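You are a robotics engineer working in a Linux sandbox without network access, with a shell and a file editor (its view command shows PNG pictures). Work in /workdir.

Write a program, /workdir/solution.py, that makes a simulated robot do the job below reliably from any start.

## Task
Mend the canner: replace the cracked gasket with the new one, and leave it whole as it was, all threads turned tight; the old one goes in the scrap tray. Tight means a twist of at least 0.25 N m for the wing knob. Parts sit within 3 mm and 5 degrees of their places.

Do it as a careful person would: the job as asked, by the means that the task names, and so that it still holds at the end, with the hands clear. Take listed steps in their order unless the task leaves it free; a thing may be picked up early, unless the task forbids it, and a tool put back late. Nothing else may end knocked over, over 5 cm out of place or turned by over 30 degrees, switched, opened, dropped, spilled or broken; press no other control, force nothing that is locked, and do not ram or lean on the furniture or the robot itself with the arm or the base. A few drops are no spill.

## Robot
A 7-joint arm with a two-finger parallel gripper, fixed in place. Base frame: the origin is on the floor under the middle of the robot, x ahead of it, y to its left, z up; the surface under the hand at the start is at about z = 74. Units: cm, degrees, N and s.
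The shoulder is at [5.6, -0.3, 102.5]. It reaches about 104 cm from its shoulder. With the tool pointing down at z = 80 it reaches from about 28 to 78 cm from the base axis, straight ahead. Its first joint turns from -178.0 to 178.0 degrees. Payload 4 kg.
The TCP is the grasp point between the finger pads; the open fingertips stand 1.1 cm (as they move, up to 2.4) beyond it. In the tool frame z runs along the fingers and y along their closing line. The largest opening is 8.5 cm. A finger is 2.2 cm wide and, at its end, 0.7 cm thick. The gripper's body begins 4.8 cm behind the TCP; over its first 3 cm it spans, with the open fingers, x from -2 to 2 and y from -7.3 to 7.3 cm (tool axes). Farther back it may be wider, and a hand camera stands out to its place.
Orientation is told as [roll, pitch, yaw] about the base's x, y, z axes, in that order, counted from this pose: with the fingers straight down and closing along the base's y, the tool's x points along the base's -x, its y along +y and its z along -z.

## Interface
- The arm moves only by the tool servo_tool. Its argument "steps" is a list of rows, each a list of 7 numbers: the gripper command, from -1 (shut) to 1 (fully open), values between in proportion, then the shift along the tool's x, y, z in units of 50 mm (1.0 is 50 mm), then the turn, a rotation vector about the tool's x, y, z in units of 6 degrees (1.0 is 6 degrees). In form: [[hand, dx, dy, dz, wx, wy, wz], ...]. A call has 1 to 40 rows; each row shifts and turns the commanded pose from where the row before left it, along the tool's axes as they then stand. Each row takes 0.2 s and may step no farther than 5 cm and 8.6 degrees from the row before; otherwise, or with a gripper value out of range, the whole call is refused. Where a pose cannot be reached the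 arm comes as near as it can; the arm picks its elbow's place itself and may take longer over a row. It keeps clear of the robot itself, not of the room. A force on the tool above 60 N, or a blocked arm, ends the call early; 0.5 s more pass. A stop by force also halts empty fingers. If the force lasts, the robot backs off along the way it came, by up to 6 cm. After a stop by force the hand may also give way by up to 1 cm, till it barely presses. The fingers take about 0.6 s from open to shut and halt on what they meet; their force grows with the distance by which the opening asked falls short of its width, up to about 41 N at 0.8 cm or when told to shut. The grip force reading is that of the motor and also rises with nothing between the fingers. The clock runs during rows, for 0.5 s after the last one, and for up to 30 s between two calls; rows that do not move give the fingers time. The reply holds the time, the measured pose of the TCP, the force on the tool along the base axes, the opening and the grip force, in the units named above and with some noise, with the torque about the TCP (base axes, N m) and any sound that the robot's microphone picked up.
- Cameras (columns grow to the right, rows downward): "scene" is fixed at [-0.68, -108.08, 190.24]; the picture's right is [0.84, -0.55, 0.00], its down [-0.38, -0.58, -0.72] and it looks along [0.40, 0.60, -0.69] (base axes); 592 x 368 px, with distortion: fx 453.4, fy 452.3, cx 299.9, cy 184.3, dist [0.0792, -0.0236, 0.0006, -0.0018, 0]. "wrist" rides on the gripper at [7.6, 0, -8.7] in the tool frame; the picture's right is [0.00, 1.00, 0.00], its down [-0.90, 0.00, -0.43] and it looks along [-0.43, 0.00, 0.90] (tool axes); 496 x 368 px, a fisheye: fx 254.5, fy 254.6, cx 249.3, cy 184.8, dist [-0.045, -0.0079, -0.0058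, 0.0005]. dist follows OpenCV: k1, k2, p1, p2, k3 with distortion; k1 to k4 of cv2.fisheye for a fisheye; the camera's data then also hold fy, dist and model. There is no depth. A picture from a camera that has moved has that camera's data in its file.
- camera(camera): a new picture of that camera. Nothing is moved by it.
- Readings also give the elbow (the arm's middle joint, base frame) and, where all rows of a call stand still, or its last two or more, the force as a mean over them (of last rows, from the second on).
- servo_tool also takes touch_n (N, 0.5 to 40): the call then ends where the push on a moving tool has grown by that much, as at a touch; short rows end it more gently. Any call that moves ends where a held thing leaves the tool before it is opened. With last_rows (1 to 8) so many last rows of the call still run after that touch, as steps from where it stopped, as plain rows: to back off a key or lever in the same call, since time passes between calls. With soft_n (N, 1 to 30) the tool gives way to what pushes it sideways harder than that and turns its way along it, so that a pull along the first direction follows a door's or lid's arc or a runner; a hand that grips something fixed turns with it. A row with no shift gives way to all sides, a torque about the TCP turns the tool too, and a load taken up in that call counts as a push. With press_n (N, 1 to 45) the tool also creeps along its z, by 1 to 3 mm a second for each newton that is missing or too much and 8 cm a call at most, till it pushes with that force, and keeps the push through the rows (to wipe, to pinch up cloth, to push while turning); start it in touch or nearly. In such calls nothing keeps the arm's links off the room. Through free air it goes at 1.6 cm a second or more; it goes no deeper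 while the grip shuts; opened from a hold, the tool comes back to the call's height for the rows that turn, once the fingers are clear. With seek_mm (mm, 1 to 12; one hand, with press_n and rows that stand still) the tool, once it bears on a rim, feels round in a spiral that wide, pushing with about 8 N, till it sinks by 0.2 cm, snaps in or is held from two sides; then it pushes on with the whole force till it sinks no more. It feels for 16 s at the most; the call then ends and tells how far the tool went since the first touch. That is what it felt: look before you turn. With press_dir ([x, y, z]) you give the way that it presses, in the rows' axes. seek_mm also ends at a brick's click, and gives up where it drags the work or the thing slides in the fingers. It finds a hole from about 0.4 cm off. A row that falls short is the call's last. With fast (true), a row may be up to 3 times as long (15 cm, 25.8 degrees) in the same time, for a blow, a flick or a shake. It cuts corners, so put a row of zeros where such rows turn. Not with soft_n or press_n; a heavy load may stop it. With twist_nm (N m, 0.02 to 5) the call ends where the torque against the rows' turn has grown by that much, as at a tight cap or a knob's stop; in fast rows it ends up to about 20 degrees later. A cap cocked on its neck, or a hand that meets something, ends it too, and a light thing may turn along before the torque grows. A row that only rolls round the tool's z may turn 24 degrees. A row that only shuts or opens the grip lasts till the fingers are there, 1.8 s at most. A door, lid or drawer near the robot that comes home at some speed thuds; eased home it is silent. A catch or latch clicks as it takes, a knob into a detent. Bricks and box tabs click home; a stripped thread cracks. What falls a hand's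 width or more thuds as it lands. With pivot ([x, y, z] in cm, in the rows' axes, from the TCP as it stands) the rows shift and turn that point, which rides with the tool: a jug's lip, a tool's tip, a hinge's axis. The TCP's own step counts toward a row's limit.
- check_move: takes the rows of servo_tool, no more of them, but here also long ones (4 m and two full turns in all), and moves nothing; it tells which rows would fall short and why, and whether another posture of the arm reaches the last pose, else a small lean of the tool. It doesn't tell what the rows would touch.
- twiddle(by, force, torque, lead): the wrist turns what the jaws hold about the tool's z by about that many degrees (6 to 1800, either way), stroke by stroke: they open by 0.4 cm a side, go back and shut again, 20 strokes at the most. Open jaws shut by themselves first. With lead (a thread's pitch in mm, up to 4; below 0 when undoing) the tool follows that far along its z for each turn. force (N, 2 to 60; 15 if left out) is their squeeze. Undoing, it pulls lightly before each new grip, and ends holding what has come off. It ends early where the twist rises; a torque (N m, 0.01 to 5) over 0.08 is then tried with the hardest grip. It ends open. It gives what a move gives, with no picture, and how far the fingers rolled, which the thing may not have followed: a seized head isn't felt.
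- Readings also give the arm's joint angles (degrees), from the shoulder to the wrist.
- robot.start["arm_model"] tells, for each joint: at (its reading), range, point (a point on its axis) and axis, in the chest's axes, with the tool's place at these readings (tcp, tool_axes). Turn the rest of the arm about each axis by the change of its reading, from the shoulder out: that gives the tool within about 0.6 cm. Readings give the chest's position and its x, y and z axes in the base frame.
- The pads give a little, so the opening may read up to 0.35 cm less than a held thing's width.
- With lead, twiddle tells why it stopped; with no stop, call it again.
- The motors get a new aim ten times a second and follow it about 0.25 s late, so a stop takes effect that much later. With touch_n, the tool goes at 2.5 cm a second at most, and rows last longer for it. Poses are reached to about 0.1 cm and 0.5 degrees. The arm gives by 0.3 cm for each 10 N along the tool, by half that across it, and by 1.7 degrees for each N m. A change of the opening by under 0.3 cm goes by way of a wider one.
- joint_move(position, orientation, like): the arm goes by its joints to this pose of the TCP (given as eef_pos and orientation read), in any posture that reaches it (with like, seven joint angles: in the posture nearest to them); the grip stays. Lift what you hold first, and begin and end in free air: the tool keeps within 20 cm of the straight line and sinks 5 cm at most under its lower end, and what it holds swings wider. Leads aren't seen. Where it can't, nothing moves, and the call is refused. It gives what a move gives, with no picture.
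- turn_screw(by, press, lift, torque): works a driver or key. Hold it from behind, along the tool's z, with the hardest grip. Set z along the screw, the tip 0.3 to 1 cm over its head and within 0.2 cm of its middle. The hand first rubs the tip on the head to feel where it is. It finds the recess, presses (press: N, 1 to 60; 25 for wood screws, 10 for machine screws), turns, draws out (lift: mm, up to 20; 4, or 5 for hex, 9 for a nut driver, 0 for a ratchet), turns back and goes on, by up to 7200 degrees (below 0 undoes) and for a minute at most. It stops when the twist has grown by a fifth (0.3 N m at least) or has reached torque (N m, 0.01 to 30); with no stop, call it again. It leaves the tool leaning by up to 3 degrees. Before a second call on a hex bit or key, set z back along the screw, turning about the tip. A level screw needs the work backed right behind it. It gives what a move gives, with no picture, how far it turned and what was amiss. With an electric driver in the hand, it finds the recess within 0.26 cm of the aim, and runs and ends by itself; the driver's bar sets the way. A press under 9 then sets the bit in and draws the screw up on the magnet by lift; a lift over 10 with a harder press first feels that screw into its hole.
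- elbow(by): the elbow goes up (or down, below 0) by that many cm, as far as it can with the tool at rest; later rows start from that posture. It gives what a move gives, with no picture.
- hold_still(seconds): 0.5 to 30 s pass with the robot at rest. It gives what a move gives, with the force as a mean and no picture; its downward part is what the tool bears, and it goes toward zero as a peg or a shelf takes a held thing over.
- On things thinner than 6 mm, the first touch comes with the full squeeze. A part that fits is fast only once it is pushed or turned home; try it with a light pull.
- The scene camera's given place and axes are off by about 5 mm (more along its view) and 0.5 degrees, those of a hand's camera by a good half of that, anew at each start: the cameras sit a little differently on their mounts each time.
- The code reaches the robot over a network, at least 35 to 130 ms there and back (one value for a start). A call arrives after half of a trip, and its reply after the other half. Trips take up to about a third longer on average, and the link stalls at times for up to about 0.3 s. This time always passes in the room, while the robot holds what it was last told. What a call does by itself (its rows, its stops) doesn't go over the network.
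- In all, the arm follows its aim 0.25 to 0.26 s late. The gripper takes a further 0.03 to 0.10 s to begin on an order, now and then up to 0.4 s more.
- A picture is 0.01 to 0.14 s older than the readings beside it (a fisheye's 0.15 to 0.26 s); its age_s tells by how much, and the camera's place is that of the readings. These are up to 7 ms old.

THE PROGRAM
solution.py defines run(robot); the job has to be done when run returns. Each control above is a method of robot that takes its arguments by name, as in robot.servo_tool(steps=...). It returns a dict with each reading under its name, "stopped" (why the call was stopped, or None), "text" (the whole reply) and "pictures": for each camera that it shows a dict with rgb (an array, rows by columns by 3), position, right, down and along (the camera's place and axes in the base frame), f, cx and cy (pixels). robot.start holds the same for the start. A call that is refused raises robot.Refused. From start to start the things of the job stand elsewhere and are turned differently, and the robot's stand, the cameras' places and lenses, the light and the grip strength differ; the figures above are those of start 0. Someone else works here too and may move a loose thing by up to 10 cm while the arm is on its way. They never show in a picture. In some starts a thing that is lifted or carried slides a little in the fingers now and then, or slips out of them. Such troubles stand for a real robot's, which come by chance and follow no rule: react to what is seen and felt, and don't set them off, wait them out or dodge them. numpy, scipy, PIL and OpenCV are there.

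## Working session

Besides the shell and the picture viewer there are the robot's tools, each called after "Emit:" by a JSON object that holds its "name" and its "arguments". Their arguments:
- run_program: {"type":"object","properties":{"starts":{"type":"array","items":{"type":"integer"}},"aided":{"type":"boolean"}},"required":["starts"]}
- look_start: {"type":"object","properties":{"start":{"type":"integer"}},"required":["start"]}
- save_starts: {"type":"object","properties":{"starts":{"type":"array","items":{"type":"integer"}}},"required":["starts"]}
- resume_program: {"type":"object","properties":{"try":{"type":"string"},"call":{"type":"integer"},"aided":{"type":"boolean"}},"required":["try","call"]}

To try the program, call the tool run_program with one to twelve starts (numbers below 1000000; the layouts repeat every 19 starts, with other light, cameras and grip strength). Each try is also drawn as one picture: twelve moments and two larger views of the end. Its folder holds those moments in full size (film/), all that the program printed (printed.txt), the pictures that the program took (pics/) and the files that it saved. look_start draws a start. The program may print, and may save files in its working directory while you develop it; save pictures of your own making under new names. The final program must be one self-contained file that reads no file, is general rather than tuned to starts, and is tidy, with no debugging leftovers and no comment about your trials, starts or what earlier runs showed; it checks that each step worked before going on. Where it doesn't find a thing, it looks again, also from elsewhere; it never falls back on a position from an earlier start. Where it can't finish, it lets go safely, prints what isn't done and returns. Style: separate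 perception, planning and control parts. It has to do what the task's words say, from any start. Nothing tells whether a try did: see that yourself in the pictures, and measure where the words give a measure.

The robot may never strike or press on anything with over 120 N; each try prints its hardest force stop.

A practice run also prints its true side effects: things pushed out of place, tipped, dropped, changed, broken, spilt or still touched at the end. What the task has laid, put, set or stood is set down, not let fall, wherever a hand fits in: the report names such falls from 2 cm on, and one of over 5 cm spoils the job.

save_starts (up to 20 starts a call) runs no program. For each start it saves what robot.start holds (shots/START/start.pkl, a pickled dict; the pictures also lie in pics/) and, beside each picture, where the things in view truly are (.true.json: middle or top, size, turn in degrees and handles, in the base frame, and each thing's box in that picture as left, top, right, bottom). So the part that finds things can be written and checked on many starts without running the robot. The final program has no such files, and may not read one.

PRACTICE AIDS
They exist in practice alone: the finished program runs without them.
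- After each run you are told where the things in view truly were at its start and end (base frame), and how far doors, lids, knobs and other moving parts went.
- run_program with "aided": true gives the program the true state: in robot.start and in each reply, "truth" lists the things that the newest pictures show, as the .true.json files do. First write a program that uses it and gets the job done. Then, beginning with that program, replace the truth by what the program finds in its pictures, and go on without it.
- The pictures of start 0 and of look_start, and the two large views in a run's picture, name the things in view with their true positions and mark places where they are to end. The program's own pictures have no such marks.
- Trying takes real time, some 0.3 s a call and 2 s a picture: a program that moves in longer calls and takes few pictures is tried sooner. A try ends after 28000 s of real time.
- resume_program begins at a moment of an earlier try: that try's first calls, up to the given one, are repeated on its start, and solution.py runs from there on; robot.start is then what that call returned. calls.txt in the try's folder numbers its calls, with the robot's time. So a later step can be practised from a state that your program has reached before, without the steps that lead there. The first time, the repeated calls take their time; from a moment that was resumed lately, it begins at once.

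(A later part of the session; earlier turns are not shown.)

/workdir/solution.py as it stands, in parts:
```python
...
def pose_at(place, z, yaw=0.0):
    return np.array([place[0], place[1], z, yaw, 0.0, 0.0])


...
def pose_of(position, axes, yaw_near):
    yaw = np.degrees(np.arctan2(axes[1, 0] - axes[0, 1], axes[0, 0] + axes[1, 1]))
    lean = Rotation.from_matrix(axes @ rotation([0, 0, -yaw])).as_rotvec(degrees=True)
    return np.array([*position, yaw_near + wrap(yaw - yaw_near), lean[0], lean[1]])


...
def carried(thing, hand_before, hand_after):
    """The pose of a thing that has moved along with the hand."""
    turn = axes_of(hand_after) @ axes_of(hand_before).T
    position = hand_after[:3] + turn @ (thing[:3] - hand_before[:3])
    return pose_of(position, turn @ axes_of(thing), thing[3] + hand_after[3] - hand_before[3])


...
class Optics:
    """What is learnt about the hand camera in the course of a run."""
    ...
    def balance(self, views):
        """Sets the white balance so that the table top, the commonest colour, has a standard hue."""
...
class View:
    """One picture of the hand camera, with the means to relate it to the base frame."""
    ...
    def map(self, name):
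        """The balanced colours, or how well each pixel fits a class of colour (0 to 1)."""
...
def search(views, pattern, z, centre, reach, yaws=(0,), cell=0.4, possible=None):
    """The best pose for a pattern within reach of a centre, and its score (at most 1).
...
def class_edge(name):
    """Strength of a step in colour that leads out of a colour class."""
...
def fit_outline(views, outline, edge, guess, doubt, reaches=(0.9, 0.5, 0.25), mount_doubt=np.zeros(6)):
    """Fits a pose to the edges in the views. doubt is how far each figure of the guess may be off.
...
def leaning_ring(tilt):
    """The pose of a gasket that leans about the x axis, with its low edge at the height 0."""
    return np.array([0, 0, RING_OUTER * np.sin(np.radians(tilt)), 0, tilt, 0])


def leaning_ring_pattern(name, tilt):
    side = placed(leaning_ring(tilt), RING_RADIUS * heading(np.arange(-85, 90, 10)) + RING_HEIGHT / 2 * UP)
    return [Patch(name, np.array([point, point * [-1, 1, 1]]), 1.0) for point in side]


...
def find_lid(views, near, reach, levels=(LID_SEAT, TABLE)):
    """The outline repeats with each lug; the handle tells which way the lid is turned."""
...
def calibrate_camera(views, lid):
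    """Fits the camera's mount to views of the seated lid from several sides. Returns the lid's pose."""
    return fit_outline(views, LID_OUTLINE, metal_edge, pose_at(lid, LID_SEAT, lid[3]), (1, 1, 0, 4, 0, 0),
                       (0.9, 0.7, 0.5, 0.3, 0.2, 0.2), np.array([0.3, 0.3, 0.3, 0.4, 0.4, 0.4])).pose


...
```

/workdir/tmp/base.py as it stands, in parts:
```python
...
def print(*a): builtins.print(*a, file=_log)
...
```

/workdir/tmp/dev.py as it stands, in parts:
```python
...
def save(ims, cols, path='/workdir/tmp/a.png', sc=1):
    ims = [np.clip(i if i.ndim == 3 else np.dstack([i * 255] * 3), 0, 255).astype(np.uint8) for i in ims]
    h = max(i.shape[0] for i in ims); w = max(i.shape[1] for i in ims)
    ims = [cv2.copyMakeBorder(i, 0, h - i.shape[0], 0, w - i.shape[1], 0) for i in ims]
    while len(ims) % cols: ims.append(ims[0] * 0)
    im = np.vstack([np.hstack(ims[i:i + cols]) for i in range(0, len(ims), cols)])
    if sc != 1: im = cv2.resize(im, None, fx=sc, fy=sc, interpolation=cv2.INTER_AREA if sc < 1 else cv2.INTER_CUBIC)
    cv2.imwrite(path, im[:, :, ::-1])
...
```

View /workdir/tmp/s120.png

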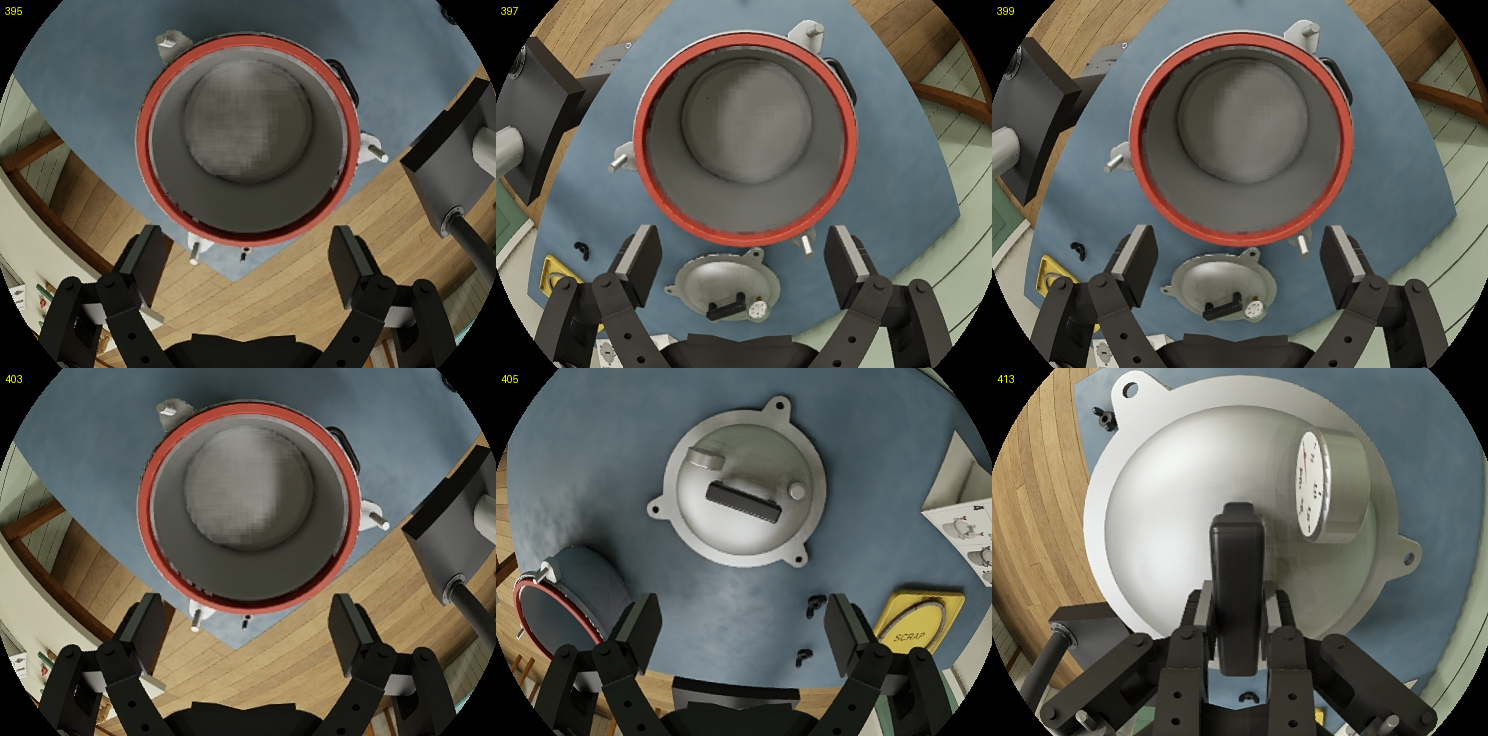

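View /workdir/tmp/s112.png

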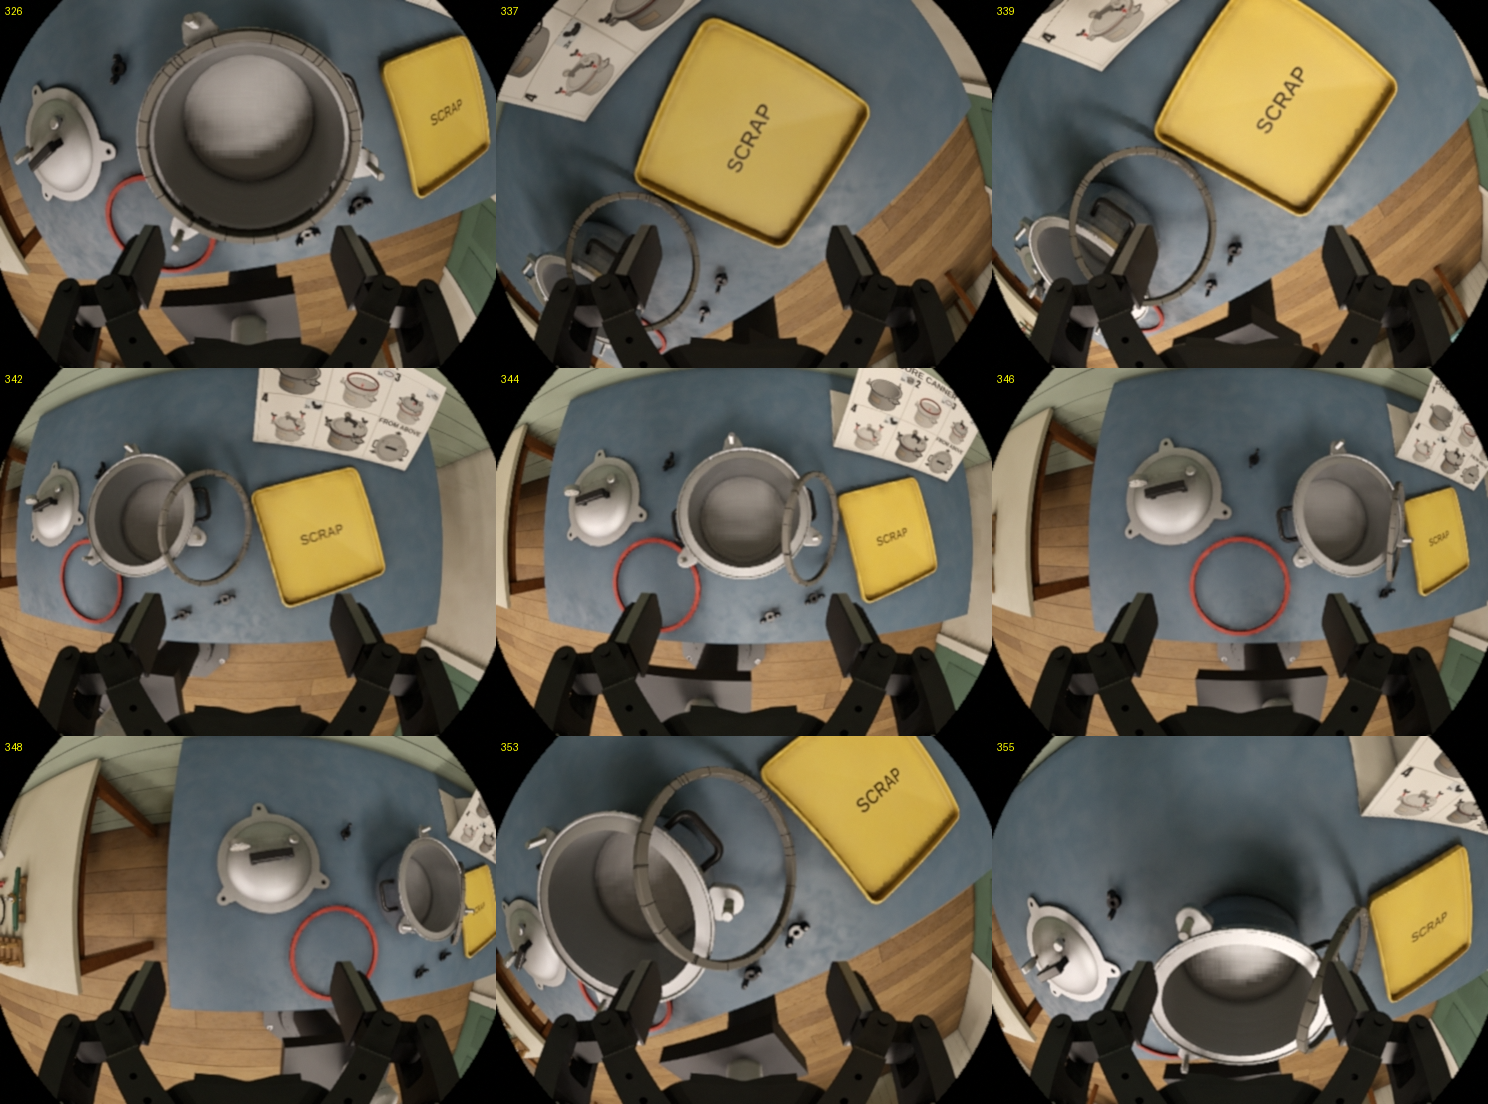

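```bash
cd /workdir && cat src/b_view.py src/c_fit.py
```

```text
# =============================================================================
# Perception: pictures
# =============================================================================

BAND_WIDTH = np.ones((27, 27), np.uint8)    # what is grey and narrower than this counts as a band


def ramp(value, low, high):
    return np.clip((value - low) / (high - low), 0, 1).astype(np.float32)


def finger_shapes(opening):
    """Convex pieces, in the tool frame, that enclose the gripper."""
    half, tip = opening / 2, fingertip_depth(opening)
    shapes = [box((-3, 3), (-4, 4), (-9, -5.5))]
    for side in (-1, 1):
        pad = box((-1.3, 1.3), (half - 0.1, half + 1.0), (tip + 0.2, tip - 4))
        joint = box((-1.6, 1.6), (half - 0.1, half + 2.9), (tip - 3.9, tip - 5.5))
        root = box((-2.1, 2.1), (0.6, half / 2 + 5.8), (-6.5,))
        shapes += [np.vstack(parts) * [1, side, 1] for parts in ((pad, joint[joint[:, 1] < half]), (joint, root))]
    return shapes


class Optics:
    """What is learnt about the hand camera in the course of a run."""

    def __init__(self):
        self.mount = np.zeros(6)                # shift and turn from the nominal place
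        self.gains = np.ones(3, np.float32)     # white balance

    def balance(self, views):
        """Sets the white balance so that the table top, the commonest colour, has a standard hue."""
        spots = box(np.arange(30, 60), np.arange(-30, 30), (TABLE,))
        colours = np.vstack([v.sample(v.raw, spots)[v.shows(spots)] for v in views]) + 6
        hue = np.log(colours[:, [0, 2]] / colours[:, [1]])
        typical = np.median(hue, axis=0)
        typical = np.median(hue[np.abs(hue - typical).max(axis=1) < 0.12], axis=0)
        red, blue = np.exp(np.array([-0.15, 0.10]) - typical)
        self.gains = np.array([red, 1, blue], np.float32)


class View:
    """One picture of the hand camera, with the means to relate it to the base frame."""

    def __init__(self, picture, optics, hand, opening):
        self.optics, self.hand, self.opening = optics, hand, opening
        self.raw = np.asarray(picture["rgb"], np.float32)
        self.nominal_place = np.array(picture["position"], float)
        axes = np.array([picture["right"], picture["down"], picture["along"]], float)
        self.nominal_axes = Rotation.from_matrix(axes).as_matrix()
        self.focal = np.array([picture["f"], picture.get("fy", picture["f"])])
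        self.centre = np.array([picture["cx"], picture["cy"]])
        self.distortion = np.array(picture["dist"], float)[:4]
        self.clear = self._clear_pixels()
        self._maps = {}

    @property
    def place(self):
        return self.nominal_place + self.optics.mount[:3] @ self.nominal_axes

    def project(self, points, mount=None):
        mount = self.optics.mount if mount is None else mount
        q = ((points - self.nominal_place) @ self.nominal_axes.T - mount[:3]) @ rotation(mount[3:])
        off_axis = np.hypot(q[..., 0], q[..., 1]) + 1e-9
        angle = np.minimum(np.arctan2(off_axis, q[..., 2]), 1.4)
        bent = angle * np.polyval([*self.distortion[::-1], 1], angle ** 2)
        return q[..., :2] * (bent / off_axis)[..., None] * self.focal + self.centre

    def silhouette(self, shapes, corner=(0, 0), size=None, zoom=1):
        """Mask of convex shapes, given in the base frame, within a window of the picture."""
        mask = np.zeros(size or self.raw.shape[:2], np.uint8)
        for shape in shapes:
            pixels = np.round((self.project(shape) - corner) * zoom * 16).astype(np.int32)
            cv2.fillConvexPoly(mask, cv2.convexHull(pixels), 1, shift=4)
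        return mask

    def _clear_pixels(self):
        """The pixels that show the room rather than the gripper or the lens's dark corners."""
        rows, columns = np.indices(self.raw.shape[:2])
        lit = np.hypot(columns - self.centre[0], rows - self.centre[1]) < 0.97 * self.focal[0]
        lit[:2] = lit[-2:] = lit[:, :2] = lit[:, -2:] = False
        fingers = self.silhouette([placed(self.hand, s @ TOOL_DOWN) for s in finger_shapes(self.opening)])
        return (lit & (cv2.dilate(fingers, np.ones((7, 7), np.uint8)) == 0)).astype(np.float32)

    def without(self, shapes):
        """A copy that leaves out what the shapes hide."""
        other = copy.copy(self)
        other.clear = self.clear * (1 - self.silhouette(shapes))
        return other

    @staticmethod
    def read(image, pixels):
        grid = pixels.astype(np.float32).reshape(-1, pixels.shape[-2], 2)
        values = cv2.remap(image, grid, None, cv2.INTER_LINEAR)
        return values.reshape(pixels.shape[:-1] + image.shape[2:])

    def sample(self, image, points):
        return self.read(image, self.project(points))

    def shows(self, points):
        return self.sample(self.clear, points) > 0.99

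    def map(self, name):
        """The balanced colours, or how well each pixel fits a class of colour (0 to 1)."""
        if not self._maps:
            rgb = self.raw * self.optics.gains
            soft = cv2.GaussianBlur(rgb, (0, 0), 0.8)
            r, g, b = np.log(soft + 6).transpose(2, 0, 1)
            light = soft.mean(axis=2)
            usual = np.clip(np.median(light[self.clear > 0]), 70, 130)
            dark = ramp(light / usual, 0.62, 0.38)
            red = ramp(r - g, 0.12, 0.45) * ramp(g - b, 0.42, 0.27)
            yellow = ramp(g - b, 0.35, 0.65) * ramp(r - g, 0.36, 0.26)
            blue = ramp(b - r, 0.06, 0.16) * ramp(light / usual, 0.2, 0.3)
            grey = (1 - blue) * ramp(r - b, 0.45, 0.25)
            knob = np.maximum(grey * ramp(light / usual, 1.0, 0.75), ramp(light / usual, 0.42, 0.3))
            shade = ramp(cv2.morphologyEx(light, cv2.MORPH_BLACKHAT, BAND_WIDTH) / (light + 20), 0.15, 0.4)
            band = np.maximum(cv2.morphologyEx(grey, cv2.MORPH_TOPHAT, BAND_WIDTH), grey * shade)
            band = cv2.morphologyEx(band, cv2.MORPH_OPEN, np.ones((3, 3), np.uint8))
            self._maps = dict(rgb=rgb, dark=dark, red=red, yellow=yellow, blue=blue, grey=grey,
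                              metal=grey * (1 - dark), knob=knob, band=band)
        return self._maps[name]


def grid_of(x_range, y_range, cell):
    """The points of a level raster, indexed [x, y]."""
    return np.stack(np.meshgrid(np.arange(*x_range, cell), np.arange(*y_range, cell), 0.0, indexing="ij"), -1)[:, :, 0]


def top_view(views, name, grid, z):
    """A colour class as it lies in a level plane, from -1 to 1, and 0 where no view shows it."""
    points = grid + z * UP
    seen = np.array([v.sample(v.clear, points) for v in views])
    values = np.array([v.sample(v.map(name), points) for v in views])
    return ((2 * values - 1) * seen).sum(axis=0) / np.maximum(seen.sum(axis=0), 1)


# =============================================================================
# Perception: finding things by their pattern and fitting their outlines
# =============================================================================

# Points of a thing, all at one height, where a colour class is expected (or isn't, if weight < 0).
Patch = namedtuple("Patch", "name points weight")
# Points of a thing's upper edge, their outward normals, and the height of the wall below them.
Outline = namedtuple("Outline", "points normals wall")
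Fit = namedtuple("Fit", "pose support")


def search(views, pattern, z, centre, reach, yaws=(0,), cell=0.4, possible=None):
    """The best pose for a pattern within reach of a centre, and its score (at most 1).

    possible, if given, tells for an array of places whether the thing can be there.
    """
    half = int(max(gap(p.points, (0, 0)).max() for p in pattern) / cell) + 2
    span = reach + half * cell
    grid = grid_of((centre[0] - span, centre[0] + span), (centre[1] - span, centre[1] + span), cell)
    layers = [top_view(views, p.name, grid, z + p.points[0, 2]) for p in pattern]
    places = grid[half:-half, half:-half]
    allowed = (gap(places, centre) <= reach) & (True if possible is None else possible(places))
    best = (-2.0, None)
    for yaw in yaws:
        score = 0
        for patch, layer in zip(pattern, layers):
            cells = np.round(placed(pose_at((0, 0), 0, yaw), patch.points)[:, :2] / cell).astype(int) + half
            kernel = np.zeros((2 * half + 1, 2 * half + 1), np.float32)
            np.add.at(kernel, tuple(cells.T), patch.weight / len(cells))
            score = score + cv2.matchTemplate(layer, kernel, cv2.TM_CCORR)
        score = np.where(allowed, score / sum(abs(p.weight) for p in pattern), -1)
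        peak = np.unravel_index(score.argmax(), score.shape)
        if score[peak] > best[0]:
            best = (score[peak], pose_at(places[peak], z, yaw))
    return best[1], best[0]


def steps_along(profiles, width=3):
    """Means just before and just after each sample of the profiles."""
    total = np.cumsum(profiles, axis=1)
    means = (total[:, width:] - total[:, :-width]) / width
    return means[:, :-width], means[:, width:]


def metal_edge(view, pixels):
    """Strength of a step from bare metal to anything else."""
    inner, outer = steps_along(view.read(view.map("rgb"), pixels))
    light = inner.mean(axis=-1)
    change = outer - inner
    step = np.hypot(change.mean(axis=-1), 1.5 * (change[..., 2] - change[..., 0]))
    neutral = ramp(np.abs(np.log((inner[..., 2] + 6) / (inner[..., 0] + 6))), 0.24, 0.14)
    before, after = steps_along(view.read(view.map("metal"), pixels), 3)
    return step / (light + 40) * neutral * ramp(light, 35, 60) * (0.25 + ramp(before - after, 0, 0.3))


def class_edge(name):
    """Strength of a step in colour that leads out of a colour class."""
    def strength(view, pixels):
        inner, outer = steps_along(view.read(view.map("rgb"), pixels))
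        step = np.linalg.norm(outer - inner, axis=-1) / (np.maximum(inner, outer).mean(axis=-1) + 40)
        before, after = steps_along(view.read(cv2.GaussianBlur(view.map(name), (0, 0), 2.0), pixels))
        return step * ramp(before - after, 0, 0.08)
    return strength


def match_edges(view, outline, pose, reach, edge):
    """Looks across the outline for edges. Returns model points, found pixels and directions."""
    world = placed(pose, outline.points)
    normals = outline.normals @ axes_of(pose).T
    sight = view.place - world
    wall_shows = (sight * normals).sum(axis=1) > 0.03 * sight[:, 2]
    points = outline.points - np.outer(wall_shows, UP) * (outline.wall or 0)
    world = placed(pose, points)
    pixels = view.project(world)
    along = view.project(world + 0.05 * np.cross(normals, axes_of(pose)[:, 2])) - pixels
    across = np.stack([along[:, 1], -along[:, 0]], -1) / np.linalg.norm(along, axis=1)[:, None]
    scale = ((view.project(world + 0.05 * normals) - pixels) * across).sum(axis=1) / 0.05
    across *= np.sign(scale)[:, None]
    limit = np.clip(np.abs(scale) * reach, 1.5, 20)
    offsets = np.arange(-np.ceil(limit.max()) - 2, np.ceil(limit.max()) + 2.1, 0.5)
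    lines = pixels[:, None] + offsets[:, None] * across[:, None]
    sideways = across[:, None, ::-1] * [1, -1]
    strength = np.mean([edge(view, lines + s * sideways) for s in (-1, 0, 1)], axis=0)
    shifts = offsets[3:-3] + 0.25
    usable = (view.read(view.clear, lines)[:, 3:-3] > 0.99) & (np.abs(shifts) <= limit[:, None])
    strength = np.where(usable, strength * np.exp(-0.3 * (shifts / limit[:, None]) ** 2), 0)
    peak = np.clip(strength.argmax(axis=1), 1, len(shifts) - 2)
    left, top, right = (strength[np.arange(len(peak)), peak + k] for k in (-1, 0, 1))
    shift = shifts[peak] + np.clip(0.25 * (right - left) / np.maximum(2 * top - left - right, 1e-6), -0.5, 0.5)
    sought = view.shows(world) & (~wall_shows | (outline.wall is not None))
    found = sought & (top > 0.04) & (left > 0) & (right > 0)
    return points[found], (pixels + shift[:, None] * across)[found], across[found], sought.sum()


def fit_outline(views, outline, edge, guess, doubt, reaches=(0.9, 0.5, 0.25), mount_doubt=np.zeros(6)):
    """Fits a pose to the edges in the views. doubt is how far each figure of the guess may be off.

    With mount_doubt the camera's mount is fitted as well, and updated.
    """
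    optics = views[0].optics
    prior = np.concatenate([guess, optics.mount])
    scale = np.concatenate([doubt, mount_doubt])
    free = np.flatnonzero(scale)
    state = prior.copy()
    for reach in reaches:
        matches = [match_edges(v, outline, state[:6], reach, edge) for v in views]

        def errors(x):
            return np.concatenate([((v.project(placed(x[:6], points), x[6:]) - pixels) * across).sum(axis=1)
                                   for v, (points, pixels, across, _) in zip(views, matches)])

        for tolerance in np.array([10, 5, 3, 3, 3]) * max(reach, 0.2):
            error = errors(state)
            slopes = np.stack([(errors(state + 1e-3 * np.eye(12)[i]) - error) / 1e-3 for i in free], -1)
            weight = 1 / (1 + (error / tolerance) ** 2) ** 2
            normal = slopes.T @ (slopes * weight[:, None]) + np.diag(scale[free] ** -2.0)
            pull = slopes.T @ (weight * error) + (state - prior)[free] / scale[free] ** 2
            state[free] -= np.linalg.solve(normal, pull)
        optics.mount = state[6:].copy()
    support = (np.abs(errors(state)) < 1.2).sum() / max(sum(m[3] for m in matches), 30)
    return Fit(state[:6], support)


def fit_level_or_leaning(views, outline, edge, guess, doubt, reaches=(0.9, 0.5, 0.25)):
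    """Pictures tell height and lean poorly, so they are left as guessed unless the outline speaks against that."""
    level = fit_outline(views, outline, edge, guess, np.multiply(doubt, (1, 1, 0, 1, 0, 0)), reaches)
    leaning = fit_outline(views, outline, edge, guess, doubt, reaches)
    return level if level.support > 0.65 * leaning.support else leaning
```

```bash
cd /workdir && cat src/g_bench.py
```

```text
# =============================================================================
# Control: looking for things and handling them
# =============================================================================

# For each kind: the opening before taking it, its width between the pads, the touch that sets it down
# and the opening that lets it go.
Handling = namedtuple("Handling", "opening widths touch release")
HANDLING = dict(lid=Handling(5.0, (1.8, 2.6), 5.0, 5.0),
                gasket=Handling(3.0, (0.6, 1.4), 3.0, 2.4),
                knob=Handling(4.8, (1.9, 2.7), 2.0, 4.5))
SURVEY_HEIGHT, SURVEY_LEAN = 120.0, -25.0
VIEW_DISTANCE, KNOB_VIEW, LOWEST_VIEW = 15.3, 9.0, 101.0
TABLE_MIDDLE = pose_at((55, 0), TABLE)
HOVER = 4.5     # above a grip


class Bench:
    """Moves the hand among the things and keeps the scene up to date."""

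    def __init__(self, robot):
        self.arm = Arm(robot)
        self.things = {}        # their poses, by name
        self.scene = None
        self.overview = []      # the pictures of the last survey
        self.views = []         # the pictures in which a thing was last located
        self.load = None        # the name of the thing in the fingers
        self._hold = None       # its pose and the hand's at one moment

    # --- looking ---

    @property
    def looking_opening(self):
        return FULL_OPENING if self.load is None else SHUT

    def sweep(self, variant=0):
        """Pictures of the whole table from high up; each variant takes them from other places."""
        x, shift = ((46, 0), (42, 8), (50, -7))[variant % 3]
        self.rise(self.looking_opening)
        views = []
        for y in sorted(np.array([-32, -11, 10, 31]) + shift, reverse=bool(self.arm.pose[1] > 0)):
            self.arm.swing(np.array([x, y, SURVEY_HEIGHT, 180, 0, SURVEY_LEAN]))
            views.append(self.arm.look())
        return views

    def finder(self, name):
        if name in KNOBS:
            return partial(find_loose_knob, grounds=self.scene.grounds(name))
        return {"lid": find_lid, "pot": find_open_pot, "tray": find_tray, "old gasket": find_old_gasket,
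                "new gasket": partial(find_gasket, COLOURS["new gasket"])}[name]

    def survey(self):
        """Finds the things that lie on the table, and maps the free room."""
        first = not self.things
        missing = ["lid", "new gasket", "tray"] if first else [n for n, p in self.things.items() if p[2] < RIM - 5]
        for attempt in range(3):
            self.overview = self.sweep(attempt)
            if first:
                self.arm.optics.balance(self.overview)
            for name in list(missing):
                areas = [(self.things[name], 2), (self.things[name], 14)] if name in self.things else []
                for near, reach in areas + [(TABLE_MIDDLE, 75)]:
                    pose = self.finder(name)(self.overview, near, reach)
                    if pose is not None:
                        self.things[name] = pose
                        missing.remove(name)
                        break
            if not missing:
                break
        if first and missing:
            raise Trouble(f"the {missing[0]} can't be found")
        if first:
            self.note_canner(self.things["lid"])
        self.map_table()

    def note_canner(self, lid):
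        self.things.update(lid=pose_at(lid, LID_SEAT, lid[3]), pot=pose_at(lid, RIM, lid[3]))

    def map_table(self):
        flat = [discs_at(kind_of(name), pose)[:, :3] for name, pose in self.things.items() if pose[2] < RIM - 5]
        grid = grid_of((10, 110), (-85, 85), 1.0)
        before = True if self.scene is None else self.scene.bare
        bare = bare_table(self.overview, grid, self.things["pot"], np.vstack(flat), before)
        self.scene = Scene(grid, bare, self.things)

    def views_over(self, place, z, turns=(0,)):
        pose = plan_viewpoint(self.scene, place, z)
        views = []
        for turn in sorted(turns, key=lambda angle: abs(pose[3] + angle - self.arm.aim[3])):
            self.go(turned(pose, turn), self.looking_opening)
            views.append(self.arm.look())
        return views

    def views_round_canner(self):
        pot = self.things["pot"]
        sides = [pot[:3] + 15 * heading(azimuth(pot) + angle) for angle in (-95, 0, 95)]
        return [view for side in sides for view in self.views_over(side, LOWEST_VIEW)]

    def locate(self, name, turns=(0,)):
        """Looks at a thing from above, where it was last seen, and failing that from elsewhere."""
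        things, find = self.things, self.finder(name)
        for attempt in attempts(5, f"the {name} can't be found"):
            near = things[name]
            height = near[2] + KNOB_VIEW if name in KNOBS else max(near[2] + VIEW_DISTANCE, LOWEST_VIEW)
            self.views = self.views_over(near, height, np.add(turns, 25 * (attempt % 2)))
            for reach in (2, 14):
                pose = find(self.views, near, reach)
                if pose is not None:
                    break
            seen_well = pose is not None and gap(pose, near) < 5 and abs(pose[2] - near[2]) < 5
            for look in (partial(self.sweep, attempt), self.views_round_canner):
                if pose is None:
                    pose = find(look(), pose_at(TABLE_MIDDLE, TABLE, near[3]), 75)
            if pose is not None:
                things[name] = pose
            if seen_well:
                return pose

    def locate_canner(self, calibrate=False):
        """The pose of the pot, from its lid."""
        lid = self.locate("lid", (-90, 90))
        if abs(lid[2] - LID_SEAT) > 1.5:
            raise Trouble("the lid isn't on the pot")
        if calibrate:
            more = self.views_over(lid, lid[2] + 12, (30,)) + self.views_over(lid, lid[2] + 21, (-30,))
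            lid = calibrate_camera(self.views + more, lid)
        self.note_canner(lid)
        return self.things["pot"]

    # --- handling ---

    @property
    def load_pose(self):
        return carried(*self._hold, self.arm.pose)

    def hand_for(self, pose):
        """The hand's pose that puts the load at a pose."""
        thing, hand = self._hold
        return carried(hand, thing, pose)

    def rise(self, opening=None):
        with suppress(FellShort):
            self.arm.follow([raised(self.arm.aim, shortfall(self.arm.aim[2], HIGH))], opening)

    def go(self, pose, opening=None):
        """Takes the hand, and its load, clear of all things to a pose."""
        for attempt in attempts(3, "the arm can't reach a place"):
            if self.load is None and (attempt or self.arm.is_wound_up or self.arm.aim[2] >= HIGH):
                self.rise()
                self.arm.swing(raised(pose, shortfall(pose[2], HIGH)))
            else:
                self.arm.raise_elbow()
            with suppress(FellShort):
                if self.load is None:
                    return self.arm.follow(plan_way(self.scene, self.arm.aim, pose), opening)
                way = plan_way(self.scene, self.arm.aim, pose, (self.load, self.load_pose))
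                return self.arm.follow(way, stride=2.8, turn=6.0)

    def close_in(self, way, opening):
        """Brings the open fingers down a way to a grip. Tells whether they got there untouched."""
        self.go(way[0], opening)
        motion = self.arm.motion()
        for pose in way[1:]:
            motion.to(pose, stride=0.6)
        with suppress(FellShort):
            if not self.arm.run(motion, touch_n=6):
                self.arm.settle(way[-1], tries=2)
                return True
        self.back_out(way)
        return False

    def back_out(self, way):
        self.arm.follow([pose for pose in way[::-1] if pose[2] > self.arm.pose[2] + 0.5], stride=1.5)

    def take(self, name, hand, play=0.0):
        """Grips a thing, with the fingers opened wider by play. Tells whether they have it."""
        handling = HANDLING[kind_of(name)]
        if not self.close_in([raised(hand, HOVER), hand], handling.opening + play):
            return False
        self.arm.fingers(SHUT)
        if not handling.widths[0] < self.arm.opening < handling.widths[1]:
            self.let_go(max(handling.opening, min(self.arm.opening + 1.5, FULL_OPENING)))
            return False
        self.hold(name, self.things[name])
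        return True

    def hold(self, name, pose):
        self.load, self._hold = name, (pose, self.arm.pose)

    def lift(self, height):
        self.arm.run(self.arm.motion().up(0.6, 0.3).up(height - 0.6, 1.0).wait())
        self.check_grip()

    def check_grip(self):
        if self.arm.opening < 0.4:
            raise Dropped()

    def look_at_load(self):
        """Measures how the load lies in the fingers. Returns how far it has slid."""
        self.check_grip()
        expected = self.load_pose
        pose = find_held(self.load, self.arm.look(), expected)
        if pose is None:
            return np.inf
        self.hold(self.load, pose)
        return np.linalg.norm((pose - expected)[:3])

    def bring(self, pose, hover=1.0):
        """Carries the load to a pose in the air, allowing for how it lies in the fingers."""
        self.go(self.hand_for(raised(pose, hover)))
        self.look_at_load()
        touch = HANDLING[kind_of(self.load)].touch
        if not self.arm.run(self.arm.motion().to(self.hand_for(pose), stride=0.45).wait(), touch_n=touch + 2):
            self.arm.settle(self.hand_for(pose))

    def set_down(self, z):
        """Lowers the load till it bears. Returns how far above the height z it then stands."""
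        touch = HANDLING[kind_of(self.load)].touch
        self.arm.lower(self.arm.pose[2] + z - 1.3 - self.load_pose[2], touch, stride=0.2)
        self.check_grip()
        return self.load_pose[2] - z

    def put(self, pose):
        """Sets the load down at a pose and lets it go, unless it bears too early or not at all. Tells which."""
        self.bring(raised(pose, 1.0), hover=2.5)
        if not -1.0 < self.set_down(pose[2]) < 0.8:
            self.lift(3.0)
            return False
        name, rest = self.load, self.load_pose
        self.let_go(HANDLING[kind_of(name)].release)
        self.things[name] = pose_at(rest, pose[2], rest[3])
        return True

    def put_away(self, plan):
        """Sets the load down on the table, at a place that plan finds in a scene."""
        tried = {}
        for attempt in attempts(4, f"the {self.load} can't be set down"):
            rest = plan(self.scene.imagining(tried))
            if rest is None:
                raise Trouble(f"there is no room for the {self.load}")
            if self.put(rest):
                return
            tried[f"obstacle {attempt} knob"] = rest

    def drag(self, poses):
        """Slides the load over the table through a series of poses, easing its weight, and lets it go."""
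        hands = [raised(self.hand_for(pose), 0.4) for pose in poses]
        self.arm.run(self.arm.motion().up(0.4).wait())
        motion = self.arm.motion()
        for hand in hands:
            motion.to(hand, stride=1.0, turn=2.0)
        if not self.arm.run(motion, touch_n=25):
            self.arm.settle(pose_at(hands[-1], self.arm.pose[2], hands[-1][3]), tolerance=0.06, tries=8)
        self.things[self.load] = pose_at(self.load_pose, poses[-1][2], self.load_pose[3])
        self.arm.run(self.arm.motion().by(self.arm.pose - self.arm.aim).wait())
        self.let_go(HANDLING[kind_of(self.load)].release)

    def let_go(self, opening):
        self.load = None
        self.arm.run(self.arm.motion().fingers(opening).to(raised(self.arm.aim, HOVER), stride=1.3).wait())

    def lose_load(self):
        """After a slip the thing is to be sought below the hand."""
        if self.load is not None:
            pose = self.load_pose
            over_pot = lies_on_pot(pose) and gap(pose, self.things["pot"]) < (15 if self.load in KNOBS else 6)
            self.things[self.load] = pose_at(pose, LID_SEAT if over_pot else TABLE, pose[3])
        self.let_go(HANDLING["knob"].release)

    def take_awkwardly(self, name, way, width):
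        """Grips a thing at the end of a way and comes back along it. Tells whether the fingers have the thing."""
        if self.close_in(way, width + FINGER_PLAY):
            self.arm.fingers(SHUT)
            if abs(self.arm.opening - width) < 0.7:
                self.hold(name, self.things[name])
            else:
                self.arm.fingers(max(width, self.arm.opening) + FINGER_PLAY)
            self.back_out(way)
            self.check_grip()
        return self.load is not None

    def put_awkwardly(self, way):
        """Sets the load on the table at the end of a way, by feel."""
        self.go(way[0])
        touch = HANDLING["knob"].touch
        if not self.arm.run(self.arm.motion().to(raised(way[-1], 1.0), stride=1.0).wait(), touch_n=touch + 2):
            self.arm.lower(way[-1][2] - 1.0, touch, stride=0.15)
        self.things[self.load] = pose_at(self.load_pose, TABLE)
        self.let_go(self.arm.opening + FINGER_PLAY + 0.4)
        self.rise()
```

```bash
cd /workdir && sed -n 1,200p src/a_common.py | grep -n "def pose_of\|def axes_of\|TOOL_DOWN\|def twisted\|def tilt_of\|def lies_on_pot\|RING_\|RIM\b" ; sed -n '/^def pose_of/,/^def [a-z_]*(/p;/^def axes_of/,/^$/p' src/a_common.py; grep -n "def look" -A14 src/f_arm.py; grep -n "def plan_leaning_gasket_move" -B2 -A40 src/e_*.py
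```

```text
32:RING_INNER, RING_OUTER, RING_HEIGHT = 10.3, 11.3, 1.2
33:RING_RADIUS, RING_WIDTH = (RING_INNER + RING_OUTER) / 2, RING_OUTER - RING_INNER
45:RIM = TABLE + RIM_HEIGHT
46:LID_SEAT = RIM + RING_HEIGHT
48:STUD_TOP = RIM + STUD_HEIGHT
51:LID_GRIP, RING_GRIP, KNOB_GRIP = 7.05, 2.7, 2.65
54:TOOL_DOWN = np.diag([-1.0, 1.0, -1.0])
115:def axes_of(pose):
119:def pose_of(position, axes, yaw_near):
137:def twisted(pose, pivot, turn, shift=0.0):
143:def tilt_of(pose):
147:def lies_on_pot(pose):
148:    return pose[2] > RIM - 1.5
def axes_of(pose):
    return rotation([pose[4], pose[5], 0]) @ rotation([0, 0, pose[3]])

def pose_of(position, axes, yaw_near):
    yaw = np.degrees(np.arctan2(axes[1, 0] - axes[0, 1], axes[0, 0] + axes[1, 1]))
    lean = Rotation.from_matrix(axes @ rotation([0, 0, -yaw])).as_rotvec(degrees=True)
    return np.array([*position, yaw_near + wrap(yaw - yaw_near), lean[0], lean[1]])


def placed(pose, points):
162:    def look(self):
163-        return View(self.robot.camera(camera="wrist")["pictures"]["wrist"], self.optics, self.pose, self.opening)
src/e_right.py-149-
src/e_right.py-150-
src/e_right.py:151:def plan_leaning_gasket_move(scene, name, goal):
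src/e_right.py-152-    """The hand's way to a grip at a leaning gasket, and the gasket's pose when it is laid down at the goal.
src/e_right.py-153-
src/e_right.py-154-    The hand leans with the gasket, but for a pitch about its closing line.
src/e_right.py-155-    """
src/e_right.py-156-    ring, obstacles = scene.things[name], Obstacles(scene, name)
src/e_right.py-157-    level = pose_at(ring, ring[2], ring[3])
src/e_right.py-158-    takes, (puts, put_cost) = ring_grips(scene, name, level)[0], ring_grips(scene, name, goal)
src/e_right.py-159-    options = []
src/e_right.py-160-    for take, pitch in itertools.product(range(len(takes)), (0, 15, -15, 30, -30)):
src/e_right.py-161-        hand = carried(takes[take], level, ring)
src/e_right.py-162-        hand = twisted(hand, placed(hand, (RING_HEIGHT / 2 - RING_GRIP) * UP), pitch * axes_of(hand)[:, 1])
src/e_right.py-163-        wrist = abs(hand[3] - azimuth(hand) - 180)
src/e_right.py-164-        cost = 0.1 * excess(tilt_of(hand), 20) + 0.05 * abs(pitch) + 0.01 * wrist + 0.3 * shortfall(hand[2], TABLE + 7)
src/e_right.py-165-        if wrist < 125 and tilt_of(hand) < 50:
src/e_right.py-166-            options.append((cost, take, hand))
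src/e_right.py-167-    for _, take, hand in sorted(options, key=lambda option: option[0]):
src/e_right.py-168-        way = obstacles.way_to(hand, RING_WIDTH + FINGER_PLAY, 4.5)
src/e_right.py-169-        for put in np.argsort(put_cost) if way is not None else ():
src/e_right.py-170-            laid = pose_at(goal, goal[2], ring[3] + puts[put, 3] - takes[take, 3])
src/e_right.py-171-            same_side = (take + put) % 2 == 0
src/e_right.py-172-            if same_side and np.isfinite(put_cost[put]) and in_reach(raised(carried(hand, ring, laid), 3)):
src/e_right.py-173-                return way, laid
src/e_right.py-174-    raise Trouble(f"the hand can't get at the {name}")
```

```bash
cd /workdir && cp -r src src_028 && cp solution.py tmp/solution_028.py && cat > tmp/picviews.py <<'E'
import json, numpy as np
from PIL import Image
def load(S, run, n, optics, opening=8.5):
    d=json.load(open(f'runs/{run}/pics/{int(n):03d}_wrist.json'))
    d['rgb']=np.array(Image.open(f'runs/{run}/pics/{int(n):03d}_wrist.png').convert('RGB'))
    C=np.array([d['right'],d['down'],d['along']],float)
    T=np.array([[0,1,0],[-0.902,0,-0.4317],[-0.4317,0,0.902]])
    R=C.T@T   # tool axes in base, columns
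    tcp=np.array(d['position'])-R@np.array([7.6,0,-8.7])
    hand=S.pose_of(tcp,R@S.TOOL_DOWN,180)
    return S.View(d,optics,hand,opening)
E
cat > tmp/t112.py <<'E'
import sys,time; sys.path[:0]=['.','tmp']
import solution as S, numpy as np, picviews as P
np.set_printoptions(precision=2,suppress=True)
run='028_start112'
o=S.Optics()
first=[P.load(S,run,n,o) for n in (4,6,8,11)]
o.balance(first)
vs=[P.load(S,run,n,o) for n in (48,50)]
lid=S.find_lid(vs,S.pose_at((56,-11),S.LID_SEAT,-80),5)
print(lid)
vs=[P.load(S,run,n,o) for n in (48,50,53,55,58,60)]
for v in vs: print(v.hand)
E
python3 tmp/t112.py
```

```text
[ 56.13 -11.18  88.7  -80.29   0.     0.  ]
[ 56.06 -11.08 103.88  77.52  -0.13   0.07]
[ 56.11 -10.91 103.91 257.67   0.14  -0.04]
[ 56.1  -11.   103.93 257.64   0.16  -0.13]
[ 56.12 -11.07 103.91  77.61   0.02  -0.03]
[ 56.14 -11.03 102.09 197.7   -0.09  -0.15]
[ 56.16 -11.06 109.72 137.61  -0.15   0.03]
```

```bash
cd /workdir && cat > tmp/t112.py <<'E'
import sys,time; sys.path[:0]=['.','tmp']
import solution as S, numpy as np, picviews as P, cv2
from PIL import Image
np.set_printoptions(precision=2,suppress=True)
run='028_start112'
o=S.Optics()
first=[P.load(S,run,n,o) for n in (4,6,8,11)]
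o.balance(first)
vs=[P.load(S,run,n,o) for n in (53,55,58,60)]
lid=S.find_lid(vs,S.pose_at((56,-11),S.LID_SEAT,-80),5)
print(S.calibrate_camera(vs,lid),o.mount)
edge=S.class_edge('band')
tiles=[]
for names in ((339,),(342,344,346,348),(353,355,357),(359,)):
    vs=[P.load(S,run,n,o) for n in names]
    print(names)
    best=None
    for tilt in range(5,76,7):
        place,score=S.search(vs,S.leaning_ring_pattern('band',tilt),S.TABLE,S.TABLE_MIDDLE,60,range(0,360,10),cell=0.6)
        guess=S.carried(S.leaning_ring(tilt),np.zeros(6),place)
        fit=S.fit_outline(vs,S.RING_OUTLINE,edge,guess,(1,1,0.5,0,5,5),(1.2,0.9,0.5,0.25))
        print(' ',tilt,round(score,2),guess,fit.pose,round(fit.support,2))
    v=vs[0]
    tiles.append(np.hstack([v.raw.astype(np.uint8),np.repeat((v.map('band')*255).astype(np.uint8)[...,None],3,2)]))
Image.fromarray(np.vstack(tiles[:3])).save('tmp/o.png')
E
python3 tmp/t112.py
```

```text
[ 55.99 -11.06  88.7  -80.33   0.     0.  ] [ 0.05 -0.01 -0.02 -0.39  0.21  0.08]
(339,)
  5 0.25 [ 53.2  -22.2   74.98  90.     0.     5.  ] [ 53.43 -21.97  75.52  90.     1.17   7.27] 0.43
  12 0.38 [ 53.2  -23.4   76.35 130.    -7.71   9.19] [ 53.39 -22.59  76.67 130.    -0.17  13.25] 0.41
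  19 0.35 [ 53.2  -24.    77.68 130.   -12.21  14.55] [ 53.13 -23.21  77.82 130.    -0.9   22.02] 0.42
  26 0.44 [ 53.8  -22.8   78.95   0.    26.     0.  ] [ 53.98 -23.07  80.61   0.    30.71   8.81] 0.7
  33 0.58 [ 53.2  -22.8   80.15  10.    32.5    5.73] [ 54.38 -23.45  81.6   10.    27.96  18.72] 0.8
  40 0.63 [ 54.4  -24.    81.26  40.    30.64  25.71] [ 54.67 -23.84  82.32  40.    28.97  24.14] 0.85
  47 0.62 [ 53.2  -24.6   82.26 350.    46.29  -8.16] [ 53.39 -24.63  82.39 350.    47.2   -9.23] 0.88
  54 0.55 [ 55.   -24.6   83.14  30.    46.77  27.  ] [ 54.78 -24.01  82.58  30.    29.85  25.97] 0.86
  61 0.46 [ 52.6  -26.4   83.88 340.    57.32 -20.86] [ 53.31 -25.1   83.21 340.    47.83 -13.64] 0.86
  68 0.43 [ 52.6  -27.    84.48 340.    63.9  -23.26] [ 53.29 -25.27  83.5  340.    48.23 -15.01] 0.83
  75 0.43 [ 42.4  -18.6   84.91 290.    25.65 -70.48] [ 42.32 -18.53  84.94 290.    25.71 -71.17] 0.38
(342, 344, 346, 348)
  5 0.18 [16.6  -6.6  74.98 10.    4.92  0.87] [16.56 -6.61 75.   10.    4.34  0.01] 0.19
  12 0.18 [ 17.8   -7.2   76.35 300.     6.   -10.39] [ 17.88  -7.36  76.37 300.     7.21 -10.44] 0.19
  19 0.19 [114.4   -0.6   77.68 260.    -3.3  -18.71] [113.68  -0.74  77.43 260.    -3.07 -21.32] 0.42
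  26 0.2 [ 20.8   -7.2   78.95 260.    -4.51 -25.61] [ 20.96  -7.13  78.95 260.    -4.55 -27.62] 0.2
  33 0.2 [ 22.    -7.8   80.15 240.   -16.5  -28.58] [ 22.27  -7.94  80.05 240.   -21.96 -35.4 ] 0.25
  40 0.29 [ 83.2  -52.8   81.26 350.    39.39  -6.95] [ 83.35 -53.25  81.03 350.    37.44  -8.05] 0.2
  47 0.43 [ 93.4  -42.6   82.26  90.     0.    47.  ] [ 93.64 -42.35  82.08  90.     1.98  45.18] 0.37
  54 0.3 [ 25.    -4.8   83.14 300.    27.   -46.77] [ 24.88  -4.55  83.14 300.    24.24 -46.97] 0.25
  61 0.34 [ 29.2   -4.2   83.88 270.    -0.   -61.  ] [ 29.35  -3.73  83.95 270.    -2.18 -61.01] 0.18
  68 0.41 [ 31.    -4.2   84.48 270.    -0.   -68.  ] [ 31.01  -3.77  84.44 270.     0.23 -68.23] 0.47
  75 0.3 [ 30.4   -3.6   84.91 270.    -0.   -75.  ] [ 30.41  -3.74  84.89 270.     0.99 -77.12] 0.15
(353, 355, 357)
  5 0.13 [ 14.2   -4.2   74.98 350.     4.92  -0.87] [ 14.3   -4.39  74.94 350.     5.82  -0.47] 0.11
  12 0.17 [ 21.4  -23.4   76.35 270.    -0.   -12.  ] [ 21.25 -23.26  76.4  270.    -0.09 -14.13] 0.27
  19 0.14 [ 20.2  -20.4   77.68   0.    19.     0.  ] [ 20.3  -20.82  77.61   0.    21.08   0.94] 0.28
  26 0.38 [ 58.6   58.8   78.95 160.   -24.43   8.89] [ 58.48  58.61  78.99 160.   -23.38   4.9 ] 0.51
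  33 0.22 [ 24.4  -21.6   80.15 230.   -21.21 -25.28] [ 25.08 -20.42  80.2  230.   -18.04 -23.8 ] 0.15
  40 0.35 [ 32.2   -7.8   81.26 270.    -0.   -40.  ] [ 32.06  -7.85  81.3  270.     1.38 -41.61] 0.26
  47 0.35 [ 53.2  -24.6   82.26 350.    46.29  -8.16] [ 53.36 -24.64  82.45 350.    47.95  -9.55] 0.49
  54 0.28 [ 29.8   -7.8   83.14 290.    18.47 -50.74] [ 29.8   -7.98  83.13 290.    18.49 -50.75] 0.01
  61 0.28 [ 29.2   -7.8   83.88 300.    30.5  -52.83] [ 29.63  -8.39  83.73 300.    31.85 -55.18] 0.1
  68 0.27 [ 25.    -8.4   84.48 320.    52.09 -43.71] [ 25.19  -8.1   84.47 320.    53.04 -42.55] 0.08
  75 0.24 [ 23.8   -9.6   84.91 330.    64.95 -37.5 ] [ 23.87 -10.14  84.89 330.    62.18 -28.54] 0.23
(359,)
  5 0.4 [ 53.2  -22.2   74.98 180.    -5.     0.  ] [ 53.61 -21.93  74.51 180.    -4.43   4.83] 0.48
  12 0.42 [ 54.4  -22.8   76.35 240.    -6.   -10.39] [ 54.01 -21.93  74.81 240.    -2.39  -3.98] 0.43
  19 0.46 [ 53.8  -22.2   77.68   0.    19.     0.  ] [ 53.96 -22.21  78.1    0.    16.78  -4.34] 0.5
  26 0.47 [ 53.8  -22.8   78.95 320.    19.92 -16.71] [ 54.05 -22.41  78.48 320.    19.92 -11.87] 0.53
  33 0.41 [ 54.4  -23.4   80.15  50.    21.21  25.28] [ 54.34 -22.8   80.42  50.    20.39  19.7 ] 0.53
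  40 0.45 [ 53.8  -23.4   81.26  10.    39.39   6.95] [ 53.59 -23.68  81.    10.    42.13  -4.86] 0.69
  47 0.43 [ 53.8  -24.6   82.26   0.    47.     0.  ] [ 53.46 -24.44  82.23   0.    46.3   -9.6 ] 0.76
  54 0.34 [ 53.2  -25.2   83.14 340.    50.74 -18.47] [ 53.45 -24.52  82.31 340.    46.68 -10.32] 0.74
  61 0.32 [ 53.8  -25.8   83.88   0.    61.     0.  ] [ 53.45 -24.59  82.34   0.    47.71  -9.5 ] 0.78
  68 0.35 [ 53.2  -27.    84.48 350.    66.97 -11.81] [ 53.43 -24.71  82.47 350.    48.42 -10.18] 0.76
  75 0.36 [ 52.   -28.2   84.91 340.    70.48 -25.65] [ 51.82 -28.05  84.56 340.    69.47 -23.73] 0.48
```

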